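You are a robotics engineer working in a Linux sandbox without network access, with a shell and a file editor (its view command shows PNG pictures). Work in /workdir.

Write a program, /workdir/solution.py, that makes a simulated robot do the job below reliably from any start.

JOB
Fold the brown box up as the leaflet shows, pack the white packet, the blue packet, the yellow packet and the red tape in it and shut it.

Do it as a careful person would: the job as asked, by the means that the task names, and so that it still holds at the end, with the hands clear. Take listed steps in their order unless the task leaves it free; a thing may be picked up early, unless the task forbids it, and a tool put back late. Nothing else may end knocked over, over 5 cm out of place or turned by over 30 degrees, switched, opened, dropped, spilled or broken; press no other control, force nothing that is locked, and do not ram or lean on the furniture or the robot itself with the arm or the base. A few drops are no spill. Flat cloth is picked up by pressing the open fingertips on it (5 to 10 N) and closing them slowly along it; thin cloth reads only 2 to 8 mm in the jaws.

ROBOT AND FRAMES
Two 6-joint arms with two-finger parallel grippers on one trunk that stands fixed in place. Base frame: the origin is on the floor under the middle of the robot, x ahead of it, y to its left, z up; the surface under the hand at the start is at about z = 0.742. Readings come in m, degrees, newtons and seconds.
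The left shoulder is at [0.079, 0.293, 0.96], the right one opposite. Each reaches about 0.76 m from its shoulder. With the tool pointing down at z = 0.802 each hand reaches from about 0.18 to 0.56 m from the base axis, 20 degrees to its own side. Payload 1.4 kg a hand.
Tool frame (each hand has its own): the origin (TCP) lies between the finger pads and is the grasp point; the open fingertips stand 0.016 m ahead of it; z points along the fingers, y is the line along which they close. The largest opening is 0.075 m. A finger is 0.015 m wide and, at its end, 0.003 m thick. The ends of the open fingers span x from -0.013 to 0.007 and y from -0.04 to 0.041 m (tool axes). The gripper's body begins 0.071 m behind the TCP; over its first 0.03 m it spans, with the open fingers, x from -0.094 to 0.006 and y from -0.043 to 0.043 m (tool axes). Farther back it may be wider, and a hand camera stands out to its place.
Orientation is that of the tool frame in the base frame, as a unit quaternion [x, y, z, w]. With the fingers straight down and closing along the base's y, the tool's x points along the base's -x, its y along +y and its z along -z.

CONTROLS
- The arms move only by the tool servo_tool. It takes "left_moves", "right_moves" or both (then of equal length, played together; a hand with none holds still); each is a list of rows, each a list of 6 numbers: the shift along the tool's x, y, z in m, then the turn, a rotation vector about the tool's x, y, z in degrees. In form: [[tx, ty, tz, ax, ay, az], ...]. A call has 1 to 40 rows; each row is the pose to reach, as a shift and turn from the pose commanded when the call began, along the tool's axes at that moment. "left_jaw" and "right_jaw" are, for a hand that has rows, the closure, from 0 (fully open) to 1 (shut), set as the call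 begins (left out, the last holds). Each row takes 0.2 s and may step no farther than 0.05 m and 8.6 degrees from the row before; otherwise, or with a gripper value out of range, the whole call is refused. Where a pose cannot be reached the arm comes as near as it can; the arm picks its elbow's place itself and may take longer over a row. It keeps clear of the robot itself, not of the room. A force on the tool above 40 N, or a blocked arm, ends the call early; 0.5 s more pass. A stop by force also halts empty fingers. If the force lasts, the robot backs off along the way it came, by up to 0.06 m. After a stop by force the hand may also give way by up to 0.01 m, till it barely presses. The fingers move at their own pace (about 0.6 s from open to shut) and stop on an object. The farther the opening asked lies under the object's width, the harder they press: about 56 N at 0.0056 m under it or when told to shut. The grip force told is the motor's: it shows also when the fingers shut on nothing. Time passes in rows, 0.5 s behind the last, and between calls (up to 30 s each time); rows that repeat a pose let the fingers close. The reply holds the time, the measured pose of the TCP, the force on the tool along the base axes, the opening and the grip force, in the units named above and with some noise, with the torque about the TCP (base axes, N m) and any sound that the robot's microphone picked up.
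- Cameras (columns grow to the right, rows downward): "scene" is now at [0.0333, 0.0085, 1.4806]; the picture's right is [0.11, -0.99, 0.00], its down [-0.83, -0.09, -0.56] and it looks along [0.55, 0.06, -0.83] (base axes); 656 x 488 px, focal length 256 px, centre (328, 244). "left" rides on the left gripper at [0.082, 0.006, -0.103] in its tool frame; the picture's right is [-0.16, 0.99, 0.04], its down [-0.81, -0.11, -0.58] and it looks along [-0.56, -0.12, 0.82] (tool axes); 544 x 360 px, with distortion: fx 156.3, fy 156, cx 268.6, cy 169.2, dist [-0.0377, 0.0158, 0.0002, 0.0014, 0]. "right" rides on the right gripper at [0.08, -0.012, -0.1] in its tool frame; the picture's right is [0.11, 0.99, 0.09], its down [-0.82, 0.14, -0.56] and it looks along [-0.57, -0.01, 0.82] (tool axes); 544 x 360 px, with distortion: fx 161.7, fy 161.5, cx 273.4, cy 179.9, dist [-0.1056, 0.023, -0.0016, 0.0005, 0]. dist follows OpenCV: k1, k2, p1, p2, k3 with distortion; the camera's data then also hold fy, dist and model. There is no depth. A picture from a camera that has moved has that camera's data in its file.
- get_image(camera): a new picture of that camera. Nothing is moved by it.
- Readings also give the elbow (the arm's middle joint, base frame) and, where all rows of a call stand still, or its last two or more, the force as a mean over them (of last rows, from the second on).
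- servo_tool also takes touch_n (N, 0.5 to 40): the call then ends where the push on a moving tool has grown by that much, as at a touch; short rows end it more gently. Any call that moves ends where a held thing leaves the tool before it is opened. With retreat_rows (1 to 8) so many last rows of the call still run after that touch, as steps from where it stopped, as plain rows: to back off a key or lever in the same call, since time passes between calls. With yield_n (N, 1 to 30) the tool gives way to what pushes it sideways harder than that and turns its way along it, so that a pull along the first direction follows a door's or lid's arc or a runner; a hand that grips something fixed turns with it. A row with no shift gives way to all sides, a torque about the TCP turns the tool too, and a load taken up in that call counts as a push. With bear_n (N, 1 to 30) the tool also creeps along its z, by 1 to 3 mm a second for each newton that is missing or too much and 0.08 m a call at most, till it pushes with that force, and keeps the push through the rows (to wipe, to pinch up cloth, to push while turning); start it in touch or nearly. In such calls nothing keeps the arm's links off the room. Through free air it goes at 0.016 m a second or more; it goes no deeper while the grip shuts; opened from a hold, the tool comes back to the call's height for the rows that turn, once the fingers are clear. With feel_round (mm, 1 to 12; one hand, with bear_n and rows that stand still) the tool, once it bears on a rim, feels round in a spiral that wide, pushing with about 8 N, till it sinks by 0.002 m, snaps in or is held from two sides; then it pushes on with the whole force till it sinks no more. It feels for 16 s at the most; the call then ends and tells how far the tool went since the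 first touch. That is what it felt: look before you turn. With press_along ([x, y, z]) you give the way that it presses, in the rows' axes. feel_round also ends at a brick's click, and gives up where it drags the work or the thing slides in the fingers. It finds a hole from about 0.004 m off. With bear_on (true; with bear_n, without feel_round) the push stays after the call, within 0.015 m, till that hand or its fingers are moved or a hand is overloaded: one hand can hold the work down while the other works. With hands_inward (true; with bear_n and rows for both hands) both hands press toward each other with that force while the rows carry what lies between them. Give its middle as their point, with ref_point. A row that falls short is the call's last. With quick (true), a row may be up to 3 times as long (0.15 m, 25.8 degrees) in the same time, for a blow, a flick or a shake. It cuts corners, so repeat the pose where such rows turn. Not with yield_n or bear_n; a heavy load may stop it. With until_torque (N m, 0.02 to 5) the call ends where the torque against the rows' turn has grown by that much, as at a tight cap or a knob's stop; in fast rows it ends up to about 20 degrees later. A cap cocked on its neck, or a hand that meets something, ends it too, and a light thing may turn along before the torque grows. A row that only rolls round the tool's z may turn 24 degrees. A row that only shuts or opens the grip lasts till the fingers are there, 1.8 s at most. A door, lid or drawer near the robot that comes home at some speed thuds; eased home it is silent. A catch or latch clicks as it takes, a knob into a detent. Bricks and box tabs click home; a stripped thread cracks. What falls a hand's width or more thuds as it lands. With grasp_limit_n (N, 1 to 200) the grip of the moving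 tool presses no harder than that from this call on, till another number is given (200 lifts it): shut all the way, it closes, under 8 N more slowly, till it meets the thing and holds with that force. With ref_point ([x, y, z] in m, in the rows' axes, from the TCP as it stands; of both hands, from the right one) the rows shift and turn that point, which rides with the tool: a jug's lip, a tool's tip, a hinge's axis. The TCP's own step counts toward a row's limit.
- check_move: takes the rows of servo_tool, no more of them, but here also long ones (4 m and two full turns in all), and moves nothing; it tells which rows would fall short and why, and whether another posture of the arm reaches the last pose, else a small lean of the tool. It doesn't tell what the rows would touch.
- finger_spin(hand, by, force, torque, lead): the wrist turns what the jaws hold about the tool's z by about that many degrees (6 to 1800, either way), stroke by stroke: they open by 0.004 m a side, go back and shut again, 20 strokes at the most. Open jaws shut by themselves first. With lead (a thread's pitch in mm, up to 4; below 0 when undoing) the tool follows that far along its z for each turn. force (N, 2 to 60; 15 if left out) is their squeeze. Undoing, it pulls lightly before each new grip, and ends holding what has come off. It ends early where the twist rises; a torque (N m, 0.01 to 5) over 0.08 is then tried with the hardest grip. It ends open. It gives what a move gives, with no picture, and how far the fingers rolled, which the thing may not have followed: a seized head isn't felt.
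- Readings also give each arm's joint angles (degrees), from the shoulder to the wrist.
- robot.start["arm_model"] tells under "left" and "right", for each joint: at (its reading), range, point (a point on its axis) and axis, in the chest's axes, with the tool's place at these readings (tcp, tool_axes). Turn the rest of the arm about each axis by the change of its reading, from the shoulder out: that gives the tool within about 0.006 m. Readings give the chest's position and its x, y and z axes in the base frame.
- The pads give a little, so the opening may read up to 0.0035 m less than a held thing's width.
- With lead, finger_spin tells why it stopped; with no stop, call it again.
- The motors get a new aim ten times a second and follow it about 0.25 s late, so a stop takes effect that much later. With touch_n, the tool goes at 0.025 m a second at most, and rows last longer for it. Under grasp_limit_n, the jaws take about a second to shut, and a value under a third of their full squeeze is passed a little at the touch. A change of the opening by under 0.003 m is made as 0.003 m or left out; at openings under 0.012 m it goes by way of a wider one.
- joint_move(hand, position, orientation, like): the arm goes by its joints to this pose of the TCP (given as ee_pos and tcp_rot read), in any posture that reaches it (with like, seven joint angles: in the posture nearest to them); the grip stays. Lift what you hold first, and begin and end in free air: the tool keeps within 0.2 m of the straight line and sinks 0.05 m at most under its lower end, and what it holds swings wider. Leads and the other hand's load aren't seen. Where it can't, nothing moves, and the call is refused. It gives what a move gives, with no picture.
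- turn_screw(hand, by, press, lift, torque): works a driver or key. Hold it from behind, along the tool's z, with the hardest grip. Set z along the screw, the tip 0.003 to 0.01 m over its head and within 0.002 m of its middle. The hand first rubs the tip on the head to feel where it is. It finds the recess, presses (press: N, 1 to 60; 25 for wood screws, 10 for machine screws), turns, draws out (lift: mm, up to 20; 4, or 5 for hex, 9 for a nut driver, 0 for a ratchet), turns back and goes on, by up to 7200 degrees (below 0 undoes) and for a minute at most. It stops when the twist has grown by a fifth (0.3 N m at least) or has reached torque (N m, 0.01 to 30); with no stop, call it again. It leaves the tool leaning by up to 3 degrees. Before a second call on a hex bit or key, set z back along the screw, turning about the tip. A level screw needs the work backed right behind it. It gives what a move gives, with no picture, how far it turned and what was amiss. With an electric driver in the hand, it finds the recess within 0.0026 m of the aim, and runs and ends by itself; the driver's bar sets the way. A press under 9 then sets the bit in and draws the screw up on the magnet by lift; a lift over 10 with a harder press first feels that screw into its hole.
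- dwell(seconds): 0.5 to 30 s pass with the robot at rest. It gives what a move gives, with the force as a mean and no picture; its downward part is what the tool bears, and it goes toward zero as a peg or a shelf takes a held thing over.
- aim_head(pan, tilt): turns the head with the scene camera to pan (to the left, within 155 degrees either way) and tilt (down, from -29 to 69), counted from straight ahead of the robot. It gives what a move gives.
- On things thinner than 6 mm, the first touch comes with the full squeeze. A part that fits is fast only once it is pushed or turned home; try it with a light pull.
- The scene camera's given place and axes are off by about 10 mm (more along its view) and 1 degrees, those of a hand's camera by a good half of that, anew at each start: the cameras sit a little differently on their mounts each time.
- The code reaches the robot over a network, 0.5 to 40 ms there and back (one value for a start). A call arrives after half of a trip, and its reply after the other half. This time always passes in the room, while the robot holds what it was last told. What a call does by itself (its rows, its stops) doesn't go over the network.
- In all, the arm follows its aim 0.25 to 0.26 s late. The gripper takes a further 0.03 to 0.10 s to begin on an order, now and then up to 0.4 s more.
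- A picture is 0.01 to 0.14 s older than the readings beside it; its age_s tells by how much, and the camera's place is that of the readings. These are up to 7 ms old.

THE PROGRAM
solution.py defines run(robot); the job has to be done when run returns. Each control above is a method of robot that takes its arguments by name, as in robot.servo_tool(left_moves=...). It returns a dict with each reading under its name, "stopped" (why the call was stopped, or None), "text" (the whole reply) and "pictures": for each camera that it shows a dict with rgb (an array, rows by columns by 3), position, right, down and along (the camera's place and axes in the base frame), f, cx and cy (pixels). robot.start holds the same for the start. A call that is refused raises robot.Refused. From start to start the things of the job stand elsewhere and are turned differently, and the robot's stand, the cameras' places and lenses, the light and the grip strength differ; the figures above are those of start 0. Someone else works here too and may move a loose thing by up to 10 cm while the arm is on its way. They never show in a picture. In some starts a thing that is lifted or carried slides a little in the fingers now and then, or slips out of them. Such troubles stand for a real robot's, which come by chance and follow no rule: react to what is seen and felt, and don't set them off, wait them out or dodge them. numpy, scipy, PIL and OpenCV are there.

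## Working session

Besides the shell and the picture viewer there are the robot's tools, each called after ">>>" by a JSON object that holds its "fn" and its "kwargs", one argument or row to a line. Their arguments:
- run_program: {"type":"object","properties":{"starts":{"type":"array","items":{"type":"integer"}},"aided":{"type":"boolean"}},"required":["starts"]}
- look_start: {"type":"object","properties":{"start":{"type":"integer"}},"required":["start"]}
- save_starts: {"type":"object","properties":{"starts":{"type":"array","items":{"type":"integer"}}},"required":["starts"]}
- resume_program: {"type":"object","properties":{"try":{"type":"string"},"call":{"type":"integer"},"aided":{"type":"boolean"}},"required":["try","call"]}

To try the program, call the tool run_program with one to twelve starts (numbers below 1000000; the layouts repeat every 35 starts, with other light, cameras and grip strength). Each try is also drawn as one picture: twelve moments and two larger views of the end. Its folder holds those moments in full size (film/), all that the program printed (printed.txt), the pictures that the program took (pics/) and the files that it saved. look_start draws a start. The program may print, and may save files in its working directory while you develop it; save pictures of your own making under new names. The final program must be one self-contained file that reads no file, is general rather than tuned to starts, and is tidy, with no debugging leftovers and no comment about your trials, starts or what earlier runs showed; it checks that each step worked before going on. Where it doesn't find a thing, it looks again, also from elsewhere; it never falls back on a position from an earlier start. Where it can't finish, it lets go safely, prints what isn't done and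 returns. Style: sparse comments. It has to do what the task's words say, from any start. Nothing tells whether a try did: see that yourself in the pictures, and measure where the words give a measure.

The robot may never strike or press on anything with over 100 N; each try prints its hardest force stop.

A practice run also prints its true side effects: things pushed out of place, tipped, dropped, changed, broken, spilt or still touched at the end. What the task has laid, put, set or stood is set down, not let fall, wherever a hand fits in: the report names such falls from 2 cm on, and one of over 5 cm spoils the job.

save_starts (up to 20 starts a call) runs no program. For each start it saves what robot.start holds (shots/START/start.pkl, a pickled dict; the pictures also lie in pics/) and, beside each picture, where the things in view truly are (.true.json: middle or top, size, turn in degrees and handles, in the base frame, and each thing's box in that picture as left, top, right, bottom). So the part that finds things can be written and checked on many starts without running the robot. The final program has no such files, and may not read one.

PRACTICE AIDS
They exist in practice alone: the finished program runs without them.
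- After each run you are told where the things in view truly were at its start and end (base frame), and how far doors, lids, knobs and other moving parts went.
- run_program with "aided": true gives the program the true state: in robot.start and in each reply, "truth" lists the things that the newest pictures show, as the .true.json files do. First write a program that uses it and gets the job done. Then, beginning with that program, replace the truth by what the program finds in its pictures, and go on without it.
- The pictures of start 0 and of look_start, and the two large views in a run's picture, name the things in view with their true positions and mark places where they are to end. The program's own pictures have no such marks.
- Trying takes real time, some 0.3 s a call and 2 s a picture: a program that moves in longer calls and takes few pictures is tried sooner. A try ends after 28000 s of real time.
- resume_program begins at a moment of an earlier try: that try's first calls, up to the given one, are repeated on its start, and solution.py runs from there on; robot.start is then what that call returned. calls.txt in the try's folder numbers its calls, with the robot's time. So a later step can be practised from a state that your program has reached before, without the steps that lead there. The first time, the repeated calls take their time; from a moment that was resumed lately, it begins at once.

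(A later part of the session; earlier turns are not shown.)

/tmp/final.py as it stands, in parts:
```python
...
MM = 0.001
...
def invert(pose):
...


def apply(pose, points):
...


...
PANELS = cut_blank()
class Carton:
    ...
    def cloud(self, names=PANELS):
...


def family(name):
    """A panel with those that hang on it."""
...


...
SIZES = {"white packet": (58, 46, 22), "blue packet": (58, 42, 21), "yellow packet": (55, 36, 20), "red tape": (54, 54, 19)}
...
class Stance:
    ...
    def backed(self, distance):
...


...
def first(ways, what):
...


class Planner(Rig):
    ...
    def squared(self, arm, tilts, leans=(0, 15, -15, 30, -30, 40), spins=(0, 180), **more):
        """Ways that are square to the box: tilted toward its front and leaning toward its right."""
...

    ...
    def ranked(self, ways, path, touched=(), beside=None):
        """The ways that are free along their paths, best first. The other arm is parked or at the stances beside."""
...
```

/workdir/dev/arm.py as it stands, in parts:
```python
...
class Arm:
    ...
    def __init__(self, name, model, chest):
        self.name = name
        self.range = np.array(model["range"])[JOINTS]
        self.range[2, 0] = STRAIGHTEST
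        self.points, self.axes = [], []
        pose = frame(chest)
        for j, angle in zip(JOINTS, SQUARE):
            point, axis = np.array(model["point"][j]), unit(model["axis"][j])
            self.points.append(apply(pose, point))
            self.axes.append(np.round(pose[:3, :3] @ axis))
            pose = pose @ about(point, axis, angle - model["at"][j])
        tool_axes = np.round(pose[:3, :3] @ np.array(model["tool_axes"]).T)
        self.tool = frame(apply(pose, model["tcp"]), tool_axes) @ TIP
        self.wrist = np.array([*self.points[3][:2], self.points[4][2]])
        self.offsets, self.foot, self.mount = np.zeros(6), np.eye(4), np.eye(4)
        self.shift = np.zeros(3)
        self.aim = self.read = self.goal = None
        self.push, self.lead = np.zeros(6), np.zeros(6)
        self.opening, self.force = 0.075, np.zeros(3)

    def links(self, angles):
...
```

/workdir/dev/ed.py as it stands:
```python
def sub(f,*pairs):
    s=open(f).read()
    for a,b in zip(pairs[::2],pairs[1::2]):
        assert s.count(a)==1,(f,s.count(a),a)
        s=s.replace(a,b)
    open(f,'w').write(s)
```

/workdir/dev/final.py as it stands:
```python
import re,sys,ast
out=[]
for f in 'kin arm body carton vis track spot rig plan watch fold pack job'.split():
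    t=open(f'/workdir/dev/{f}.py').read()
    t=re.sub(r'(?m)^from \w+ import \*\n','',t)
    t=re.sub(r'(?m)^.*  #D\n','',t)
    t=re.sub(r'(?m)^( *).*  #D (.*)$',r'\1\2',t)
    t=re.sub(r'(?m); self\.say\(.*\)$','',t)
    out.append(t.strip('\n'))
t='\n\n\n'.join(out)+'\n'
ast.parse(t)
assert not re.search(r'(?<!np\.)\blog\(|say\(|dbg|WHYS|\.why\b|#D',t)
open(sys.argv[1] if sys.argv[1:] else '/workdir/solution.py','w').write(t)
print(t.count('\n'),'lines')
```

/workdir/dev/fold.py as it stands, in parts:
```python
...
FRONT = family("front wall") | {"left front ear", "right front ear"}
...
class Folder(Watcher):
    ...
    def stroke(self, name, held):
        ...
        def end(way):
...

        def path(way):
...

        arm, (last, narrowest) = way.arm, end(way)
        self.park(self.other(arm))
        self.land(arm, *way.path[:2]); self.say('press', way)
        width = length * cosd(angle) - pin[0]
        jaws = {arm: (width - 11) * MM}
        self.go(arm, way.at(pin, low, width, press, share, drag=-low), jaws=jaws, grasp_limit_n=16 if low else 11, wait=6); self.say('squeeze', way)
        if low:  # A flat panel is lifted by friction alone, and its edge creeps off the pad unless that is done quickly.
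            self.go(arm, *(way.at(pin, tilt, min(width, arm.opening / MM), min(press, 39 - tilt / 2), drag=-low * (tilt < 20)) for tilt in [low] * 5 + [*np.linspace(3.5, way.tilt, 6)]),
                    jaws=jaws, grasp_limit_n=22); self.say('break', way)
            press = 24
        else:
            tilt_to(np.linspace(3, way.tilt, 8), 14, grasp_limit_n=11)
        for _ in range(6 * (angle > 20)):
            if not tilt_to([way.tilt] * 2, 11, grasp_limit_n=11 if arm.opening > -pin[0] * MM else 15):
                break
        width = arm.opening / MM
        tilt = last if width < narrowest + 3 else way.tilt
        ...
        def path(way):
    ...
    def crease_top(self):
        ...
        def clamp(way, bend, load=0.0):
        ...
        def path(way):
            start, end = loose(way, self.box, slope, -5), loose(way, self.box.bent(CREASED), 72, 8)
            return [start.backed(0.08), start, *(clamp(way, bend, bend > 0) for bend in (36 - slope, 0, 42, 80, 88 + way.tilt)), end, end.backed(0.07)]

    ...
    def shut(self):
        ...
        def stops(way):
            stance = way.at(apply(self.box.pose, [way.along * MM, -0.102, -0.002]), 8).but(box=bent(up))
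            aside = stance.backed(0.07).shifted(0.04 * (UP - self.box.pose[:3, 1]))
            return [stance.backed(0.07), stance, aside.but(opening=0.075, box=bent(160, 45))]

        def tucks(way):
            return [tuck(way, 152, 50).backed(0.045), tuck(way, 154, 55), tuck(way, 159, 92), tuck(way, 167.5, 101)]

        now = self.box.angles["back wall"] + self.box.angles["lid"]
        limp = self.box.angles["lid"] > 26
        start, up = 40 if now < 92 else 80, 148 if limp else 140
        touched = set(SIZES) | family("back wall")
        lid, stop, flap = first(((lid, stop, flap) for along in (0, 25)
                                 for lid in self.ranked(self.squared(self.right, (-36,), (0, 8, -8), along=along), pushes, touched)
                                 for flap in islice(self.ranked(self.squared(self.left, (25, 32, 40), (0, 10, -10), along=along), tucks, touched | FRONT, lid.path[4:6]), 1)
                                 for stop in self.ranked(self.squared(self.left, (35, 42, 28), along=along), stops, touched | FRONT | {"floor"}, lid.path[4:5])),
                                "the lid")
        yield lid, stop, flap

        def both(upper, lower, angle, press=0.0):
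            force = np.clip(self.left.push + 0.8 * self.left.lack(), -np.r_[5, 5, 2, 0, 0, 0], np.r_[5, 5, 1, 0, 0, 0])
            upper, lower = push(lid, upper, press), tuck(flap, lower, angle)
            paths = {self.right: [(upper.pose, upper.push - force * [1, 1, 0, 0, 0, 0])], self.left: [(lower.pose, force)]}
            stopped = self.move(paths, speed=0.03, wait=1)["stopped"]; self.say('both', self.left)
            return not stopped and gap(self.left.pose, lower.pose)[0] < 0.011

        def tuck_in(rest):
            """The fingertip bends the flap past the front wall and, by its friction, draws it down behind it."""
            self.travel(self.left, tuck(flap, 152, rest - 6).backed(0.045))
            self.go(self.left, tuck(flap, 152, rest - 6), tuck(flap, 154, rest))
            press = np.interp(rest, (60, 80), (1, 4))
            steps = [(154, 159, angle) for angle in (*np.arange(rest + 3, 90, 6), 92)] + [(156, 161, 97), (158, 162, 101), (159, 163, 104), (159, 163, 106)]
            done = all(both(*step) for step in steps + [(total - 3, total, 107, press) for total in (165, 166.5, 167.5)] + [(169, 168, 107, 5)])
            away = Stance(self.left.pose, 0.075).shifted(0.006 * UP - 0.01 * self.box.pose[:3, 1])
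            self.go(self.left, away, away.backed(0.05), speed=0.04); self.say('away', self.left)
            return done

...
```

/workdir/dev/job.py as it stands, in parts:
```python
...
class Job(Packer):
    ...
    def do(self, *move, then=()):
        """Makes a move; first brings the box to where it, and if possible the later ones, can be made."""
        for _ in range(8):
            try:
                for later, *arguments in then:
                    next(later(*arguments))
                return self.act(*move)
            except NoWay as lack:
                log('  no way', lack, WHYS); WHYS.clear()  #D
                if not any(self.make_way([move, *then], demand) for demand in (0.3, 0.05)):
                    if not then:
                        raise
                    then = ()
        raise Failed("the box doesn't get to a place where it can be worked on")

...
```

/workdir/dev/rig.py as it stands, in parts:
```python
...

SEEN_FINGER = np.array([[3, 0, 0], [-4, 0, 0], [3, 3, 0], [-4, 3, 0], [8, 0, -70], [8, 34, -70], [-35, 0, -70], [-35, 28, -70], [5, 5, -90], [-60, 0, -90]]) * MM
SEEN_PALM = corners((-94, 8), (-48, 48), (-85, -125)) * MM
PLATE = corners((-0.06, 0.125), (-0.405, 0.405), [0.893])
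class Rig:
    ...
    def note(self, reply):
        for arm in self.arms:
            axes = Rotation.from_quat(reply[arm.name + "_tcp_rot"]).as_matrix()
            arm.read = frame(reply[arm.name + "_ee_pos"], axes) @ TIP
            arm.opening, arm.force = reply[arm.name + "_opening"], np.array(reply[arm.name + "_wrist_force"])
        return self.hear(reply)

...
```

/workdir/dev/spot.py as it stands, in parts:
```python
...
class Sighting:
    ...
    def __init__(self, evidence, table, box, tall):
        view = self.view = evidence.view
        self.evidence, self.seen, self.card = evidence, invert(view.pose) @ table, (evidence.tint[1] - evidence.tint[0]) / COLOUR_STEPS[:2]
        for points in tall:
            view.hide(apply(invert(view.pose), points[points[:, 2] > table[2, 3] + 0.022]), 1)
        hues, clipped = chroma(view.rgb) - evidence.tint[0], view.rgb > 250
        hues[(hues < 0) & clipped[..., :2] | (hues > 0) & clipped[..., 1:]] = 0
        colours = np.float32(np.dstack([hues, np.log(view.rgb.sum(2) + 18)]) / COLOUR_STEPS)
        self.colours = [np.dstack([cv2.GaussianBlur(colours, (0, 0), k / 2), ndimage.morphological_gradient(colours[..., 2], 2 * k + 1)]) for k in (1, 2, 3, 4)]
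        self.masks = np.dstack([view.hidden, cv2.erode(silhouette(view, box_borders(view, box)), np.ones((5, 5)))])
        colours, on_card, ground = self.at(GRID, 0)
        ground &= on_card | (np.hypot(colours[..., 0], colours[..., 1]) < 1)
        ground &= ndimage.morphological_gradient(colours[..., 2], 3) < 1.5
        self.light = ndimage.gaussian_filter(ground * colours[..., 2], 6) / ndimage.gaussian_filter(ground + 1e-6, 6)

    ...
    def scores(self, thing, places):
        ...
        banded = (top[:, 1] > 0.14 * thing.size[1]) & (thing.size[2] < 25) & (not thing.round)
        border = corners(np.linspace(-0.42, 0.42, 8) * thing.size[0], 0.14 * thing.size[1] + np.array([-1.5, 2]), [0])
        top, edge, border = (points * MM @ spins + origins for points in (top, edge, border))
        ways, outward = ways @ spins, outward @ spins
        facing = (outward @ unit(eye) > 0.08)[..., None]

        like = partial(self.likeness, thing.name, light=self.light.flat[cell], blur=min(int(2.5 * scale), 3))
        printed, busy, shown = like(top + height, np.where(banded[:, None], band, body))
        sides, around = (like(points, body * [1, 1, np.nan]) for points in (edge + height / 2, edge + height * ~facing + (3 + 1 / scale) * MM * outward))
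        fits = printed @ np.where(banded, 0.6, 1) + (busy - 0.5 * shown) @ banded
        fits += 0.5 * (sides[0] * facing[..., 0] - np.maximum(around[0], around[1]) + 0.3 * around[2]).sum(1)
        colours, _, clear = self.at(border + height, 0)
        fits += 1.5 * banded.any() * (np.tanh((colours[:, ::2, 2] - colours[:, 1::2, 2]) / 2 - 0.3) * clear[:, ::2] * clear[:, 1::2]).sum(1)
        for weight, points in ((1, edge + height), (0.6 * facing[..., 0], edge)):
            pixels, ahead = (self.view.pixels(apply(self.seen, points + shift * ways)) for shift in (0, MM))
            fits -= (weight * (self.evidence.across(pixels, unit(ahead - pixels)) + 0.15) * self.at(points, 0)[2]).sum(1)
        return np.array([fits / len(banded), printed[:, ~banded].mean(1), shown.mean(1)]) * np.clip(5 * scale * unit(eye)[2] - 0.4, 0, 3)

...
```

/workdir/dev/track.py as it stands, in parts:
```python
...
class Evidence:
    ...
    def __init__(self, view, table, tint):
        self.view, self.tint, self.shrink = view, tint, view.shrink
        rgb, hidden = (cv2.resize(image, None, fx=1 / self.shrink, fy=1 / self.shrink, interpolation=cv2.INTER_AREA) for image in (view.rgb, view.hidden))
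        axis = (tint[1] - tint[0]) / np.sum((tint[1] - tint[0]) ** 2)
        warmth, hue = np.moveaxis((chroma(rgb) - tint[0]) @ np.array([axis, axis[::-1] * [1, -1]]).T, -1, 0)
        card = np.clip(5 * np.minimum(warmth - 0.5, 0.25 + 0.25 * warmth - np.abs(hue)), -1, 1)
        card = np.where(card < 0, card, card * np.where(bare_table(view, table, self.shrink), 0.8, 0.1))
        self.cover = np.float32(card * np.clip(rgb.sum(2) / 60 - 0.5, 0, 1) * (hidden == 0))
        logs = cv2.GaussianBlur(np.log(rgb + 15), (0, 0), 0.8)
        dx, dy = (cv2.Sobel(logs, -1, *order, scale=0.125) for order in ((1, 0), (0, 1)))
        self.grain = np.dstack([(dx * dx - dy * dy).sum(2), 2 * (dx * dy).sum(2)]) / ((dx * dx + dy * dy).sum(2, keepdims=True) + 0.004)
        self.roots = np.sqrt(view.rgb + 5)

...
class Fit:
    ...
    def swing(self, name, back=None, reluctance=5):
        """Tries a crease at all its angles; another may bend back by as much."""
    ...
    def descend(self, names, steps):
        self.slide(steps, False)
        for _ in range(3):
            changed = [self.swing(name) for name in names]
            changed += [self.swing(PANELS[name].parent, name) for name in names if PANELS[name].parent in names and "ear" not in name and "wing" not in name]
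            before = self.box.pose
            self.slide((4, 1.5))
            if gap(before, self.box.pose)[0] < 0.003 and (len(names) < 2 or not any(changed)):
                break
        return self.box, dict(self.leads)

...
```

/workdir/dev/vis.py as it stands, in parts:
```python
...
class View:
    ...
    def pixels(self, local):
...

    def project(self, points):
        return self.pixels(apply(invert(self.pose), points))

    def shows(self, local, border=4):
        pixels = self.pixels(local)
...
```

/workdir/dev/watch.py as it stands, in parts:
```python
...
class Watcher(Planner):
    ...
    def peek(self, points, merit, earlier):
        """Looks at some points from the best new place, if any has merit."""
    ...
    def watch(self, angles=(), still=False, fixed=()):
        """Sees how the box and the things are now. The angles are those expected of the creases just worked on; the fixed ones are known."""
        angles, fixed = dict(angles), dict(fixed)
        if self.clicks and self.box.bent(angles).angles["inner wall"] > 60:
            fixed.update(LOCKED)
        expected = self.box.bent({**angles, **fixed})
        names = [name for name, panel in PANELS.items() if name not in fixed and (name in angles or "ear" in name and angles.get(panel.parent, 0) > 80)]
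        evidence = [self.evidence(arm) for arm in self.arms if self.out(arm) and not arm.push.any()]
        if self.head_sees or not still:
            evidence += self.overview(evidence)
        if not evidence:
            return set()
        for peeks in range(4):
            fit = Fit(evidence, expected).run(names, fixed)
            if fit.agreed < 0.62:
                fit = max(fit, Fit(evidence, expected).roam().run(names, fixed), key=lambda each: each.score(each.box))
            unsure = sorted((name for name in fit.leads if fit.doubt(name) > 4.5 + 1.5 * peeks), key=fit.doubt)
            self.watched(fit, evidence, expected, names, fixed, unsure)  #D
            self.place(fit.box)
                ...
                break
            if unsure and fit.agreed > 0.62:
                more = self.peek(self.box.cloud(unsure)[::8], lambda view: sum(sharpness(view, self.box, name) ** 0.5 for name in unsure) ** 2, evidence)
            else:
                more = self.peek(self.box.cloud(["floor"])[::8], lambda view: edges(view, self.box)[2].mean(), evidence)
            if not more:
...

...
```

```bash
cd /workdir/dev; cat > e_.py <<'EOF'
from ed import sub
sub('job.py', "except NoWay as lack:\n", "except NoWay as lack:  #D except NoWay:\n")
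sub('arm.py', "        self.opening, self.force = 0.075, np.zeros(3)\n", "        self.opening = 0.075\n        self.force = np.zeros(3)  #D\n")
sub('rig.py', '''            arm.opening, arm.force = reply[arm.name + "_opening"], np.array(reply[arm.name + "_wrist_force"])\n''',
 '''            arm.opening = reply[arm.name + "_opening"]\n            arm.force = np.array(reply[arm.name + "_wrist_force"])  #D\n''',
 '''SEEN_FINGER = np.array([[3, 0, 0], [-4, 0, 0], [3, 3, 0], [-4, 3, 0], [8, 0, -70], [8, 34, -70], [-35, 0, -70], [-35, 28, -70], [5, 5, -90], [-60, 0, -90]]) * MM''',
 '''SEEN_FINGER = np.array([[3, 0, 0], [-4, 0, 0], [3, 3, 0], [-4, 3, 0], [8, 0, -70], [8, 34, -70],
                        [-35, 0, -70], [-35, 28, -70], [5, 5, -90], [-60, 0, -90]]) * MM''')
sub('vis.py', '''    def project(self, points):
        return self.pixels(apply(invert(self.pose), points))

''', '''    def project(self, points):  #D
        return self.pixels(apply(invert(self.pose), points))  #D
''')
sub('track.py', '''        rgb, hidden = (cv2.resize(image, None, fx=1 / self.shrink, fy=1 / self.shrink, interpolation=cv2.INTER_AREA) for image in (view.rgb, view.hidden))''',
 '''        rgb, hidden = (cv2.resize(image, None, fx=1 / self.shrink, fy=1 / self.shrink, interpolation=cv2.INTER_AREA)
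                       for image in (view.rgb, view.hidden))''',
 '''            changed += [self.swing(PANELS[name].parent, name) for name in names if PANELS[name].parent in names and "ear" not in name and "wing" not in name]''',
 '''            changed += [self.swing(PANELS[name].parent, name) for name in names
                        if PANELS[name].parent in names and "ear" not in name and "wing" not in name]''')
sub('spot.py', '''ndimage.morphological_gradient(colours[..., 2], 2 * k + 1)]) for k in (1, 2, 3, 4)]''',
 '''ndimage.morphological_gradient(colours[..., 2], 2 * k + 1)])
                        for k in (1, 2, 3, 4)]''',
 '''        sides, around = (like(points, body * [1, 1, np.nan]) for points in (edge''', '''        sides, around = (like(points, body * [1, 1, np.nan])
                         for points in (edge''')
sub('watch.py', '''        names = [name for name, panel in PANELS.items() if name not in fixed''', '''        names = [name for name, panel in PANELS.items()
                 if name not in fixed''',
 '''self.peek(self.box.cloud(unsure)[::8], lambda''', '''self.peek(self.box.cloud(unsure)[::8],
                                 lambda''')
sub('fold.py', '''drag=-low * (tilt < 20)) for tilt in [low] * 5 + [*np.linspace(3.5, way.tilt, 6)]),
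                    jaws=jaws, grasp_limit_n=22)''', '''drag=-low * (tilt < 20))
                           for tilt in [low] * 5 + [*np.linspace(3.5, way.tilt, 6)]), jaws=jaws, grasp_limit_n=22)''',
 '''        now = self.box.angles["back wall"] + self.box.angles["lid"]
''', '''        def teams(along):
            touched = set(SIZES) | family("back wall")
            for lid in self.ranked(self.squared(self.right, (-36,), (0, 8, -8), along=along), pushes, touched):
                tuckers = self.squared(self.left, (25, 32, 40), (0, 10, -10), along=along)
                stoppers = self.squared(self.left, (35, 42, 28), along=along)
                for flap in islice(self.ranked(tuckers, tucks, touched | FRONT, lid.path[4:6]), 1):
                    for stop in self.ranked(stoppers, stops, touched | FRONT | {"floor"}, lid.path[4:5]):
                        yield lid, stop, flap

        now = self.box.angles["back wall"] + self.box.angles["lid"]
''',
 '''        touched = set(SIZES) | family("back wall")
        lid, stop, flap = first(((lid, stop, flap) for along in (0, 25)
                                 for lid in self.ranked(self.squared(self.right, (-36,), (0, 8, -8), along=along), pushes, touched)
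                                 for flap in islice(self.ranked(self.squared(self.left, (25, 32, 40), (0, 10, -10), along=along), tucks, touched | FRONT, lid.path[4:6]), 1)
                                 for stop in self.ranked(self.squared(self.left, (35, 42, 28), along=along), stops, touched | FRONT | {"floor"}, lid.path[4:5])),
                                "the lid")
''', '''        lid, stop, flap = first((team for along in (0, 25) for team in teams(along)), "the lid")
''')
EOF
python3 e_.py && python3 final.py && python3 lint.py; sed -n '/def shut/,/def press_lid/p' ../solution.py | grep -n "touched"; cat mall.sh; sed -n 1,15p mock.py
```

```text
2421 lines
undefined ['trouble']
long [(1754, 151), (1967, 156)]
36:            touched = set(SIZES) | family("back wall")
37:            for lid in self.ranked(self.squared(self.right, (-36,), (0, 8, -8), along=along), pushes, touched):
40:                for flap in islice(self.ranked(tuckers, tucks, touched | FRONT, lid.path[4:6]), 1):
41:                    for stop in self.ranked(stoppers, stops, touched | FRONT | {"floor"}, lid.path[4:5]):
cd /workdir/dev; export OMP_NUM_THREADS=1; (echo ${@:-$(seq 0 34)} | xargs -n1 -P2 timeout 900 python3 mock.py > /tmp/m0.txt 2>&1); sort -n /tmp/m0.txt | cut -c1-200
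from dbg import *
import sys, kin, traceback
class Fake:
    calls=0; Refused=KeyError; known={}
    def __init__(s,st): s.start=st
    def dwell(s,**k): pass
class Mock(Dev):
    def say(s,*a): pass
    def send(s,rows,jaws=None,**o):
        for a,r in rows.items():
            a.aim=r[-1]; q,g=a.motors(a.goal,a.push); a.read=a.forward(q+g*SAG/(SAG+SOFTNESS))
            if jaws and a in jaws: a.opening=jaws[a] or {10:s.width,25:.003,38:.003}.get(o.get('grasp_limit_n'),0)
        return dict(stopped=None,text="")
    def planned(s,m,a,w):
        s.robot.calls+=1; Dev.planned(s,m,a,w)
```

```bash
cd /workdir/dev; sed -n '1754p;1967p' ../solution.py; cat > e_.py <<'EOF'
from ed import sub
sub('fold.py', '''            return [start.backed(0.08), start, *(clamp(way, bend, bend > 0) for bend in (36 - slope, 0, 42, 80, 88 + way.tilt)), end, end.backed(0.07)]''',
'''            clamped = [clamp(way, bend, bend > 0) for bend in (36 - slope, 0, 42, 80, 88 + way.tilt)]
            return [start.backed(0.08), start, *clamped, end, end.backed(0.07)]''',
'''            steps = [(154, 159, angle) for angle in (*np.arange(rest + 3, 90, 6), 92)] + [(156, 161, 97), (158, 162, 101), (159, 163, 104), (159, 163, 106)]''',
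'''            steps = [(154, 159, angle) for angle in (*np.arange(rest + 3, 90, 6), 92)]
            steps += [(156, 161, 97), (158, 162, 101), (159, 163, 104), (159, 163, 106)]''')
EOF
python3 e_.py && python3 final.py && python3 lint.py; time bash mall.sh 0 16 27 33
```

```text
            return [start.backed(0.08), start, *(clamp(way, bend, bend > 0) for bend in (36 - slope, 0, 42, 80, 88 + way.tilt)), end, end.backed(0.07)]
            steps = [(154, 159, angle) for angle in (*np.arange(rest + 3, 90, 6), 92)] + [(156, 161, 97), (158, 162, 101), (159, 163, 104), (159, 163, 106)]
2423 lines
undefined ['trouble']
long []
0 17s drags 3 carries 4 slides 1 lacks 0 ok
16 139s drags 6 carries 10 slides 0 lacks 5 ok
27 15s drags 3 carries 4 slides 0 lacks 0 ok
33 45s drags 3 carries 5 slides 6 lacks 0 ok
real	2m19.241s
user	3m35.256s
sys	0m0.309s
```

```bash
cd /workdir; cp solution.py dev/old/final_121.py; cp dev/*.py dev/old/v10/; grep -c "open(" solution.py; md5sum solution.py
```

```text
0
261ffb18bbbe825be8f853439d1148a9  solution.py
```

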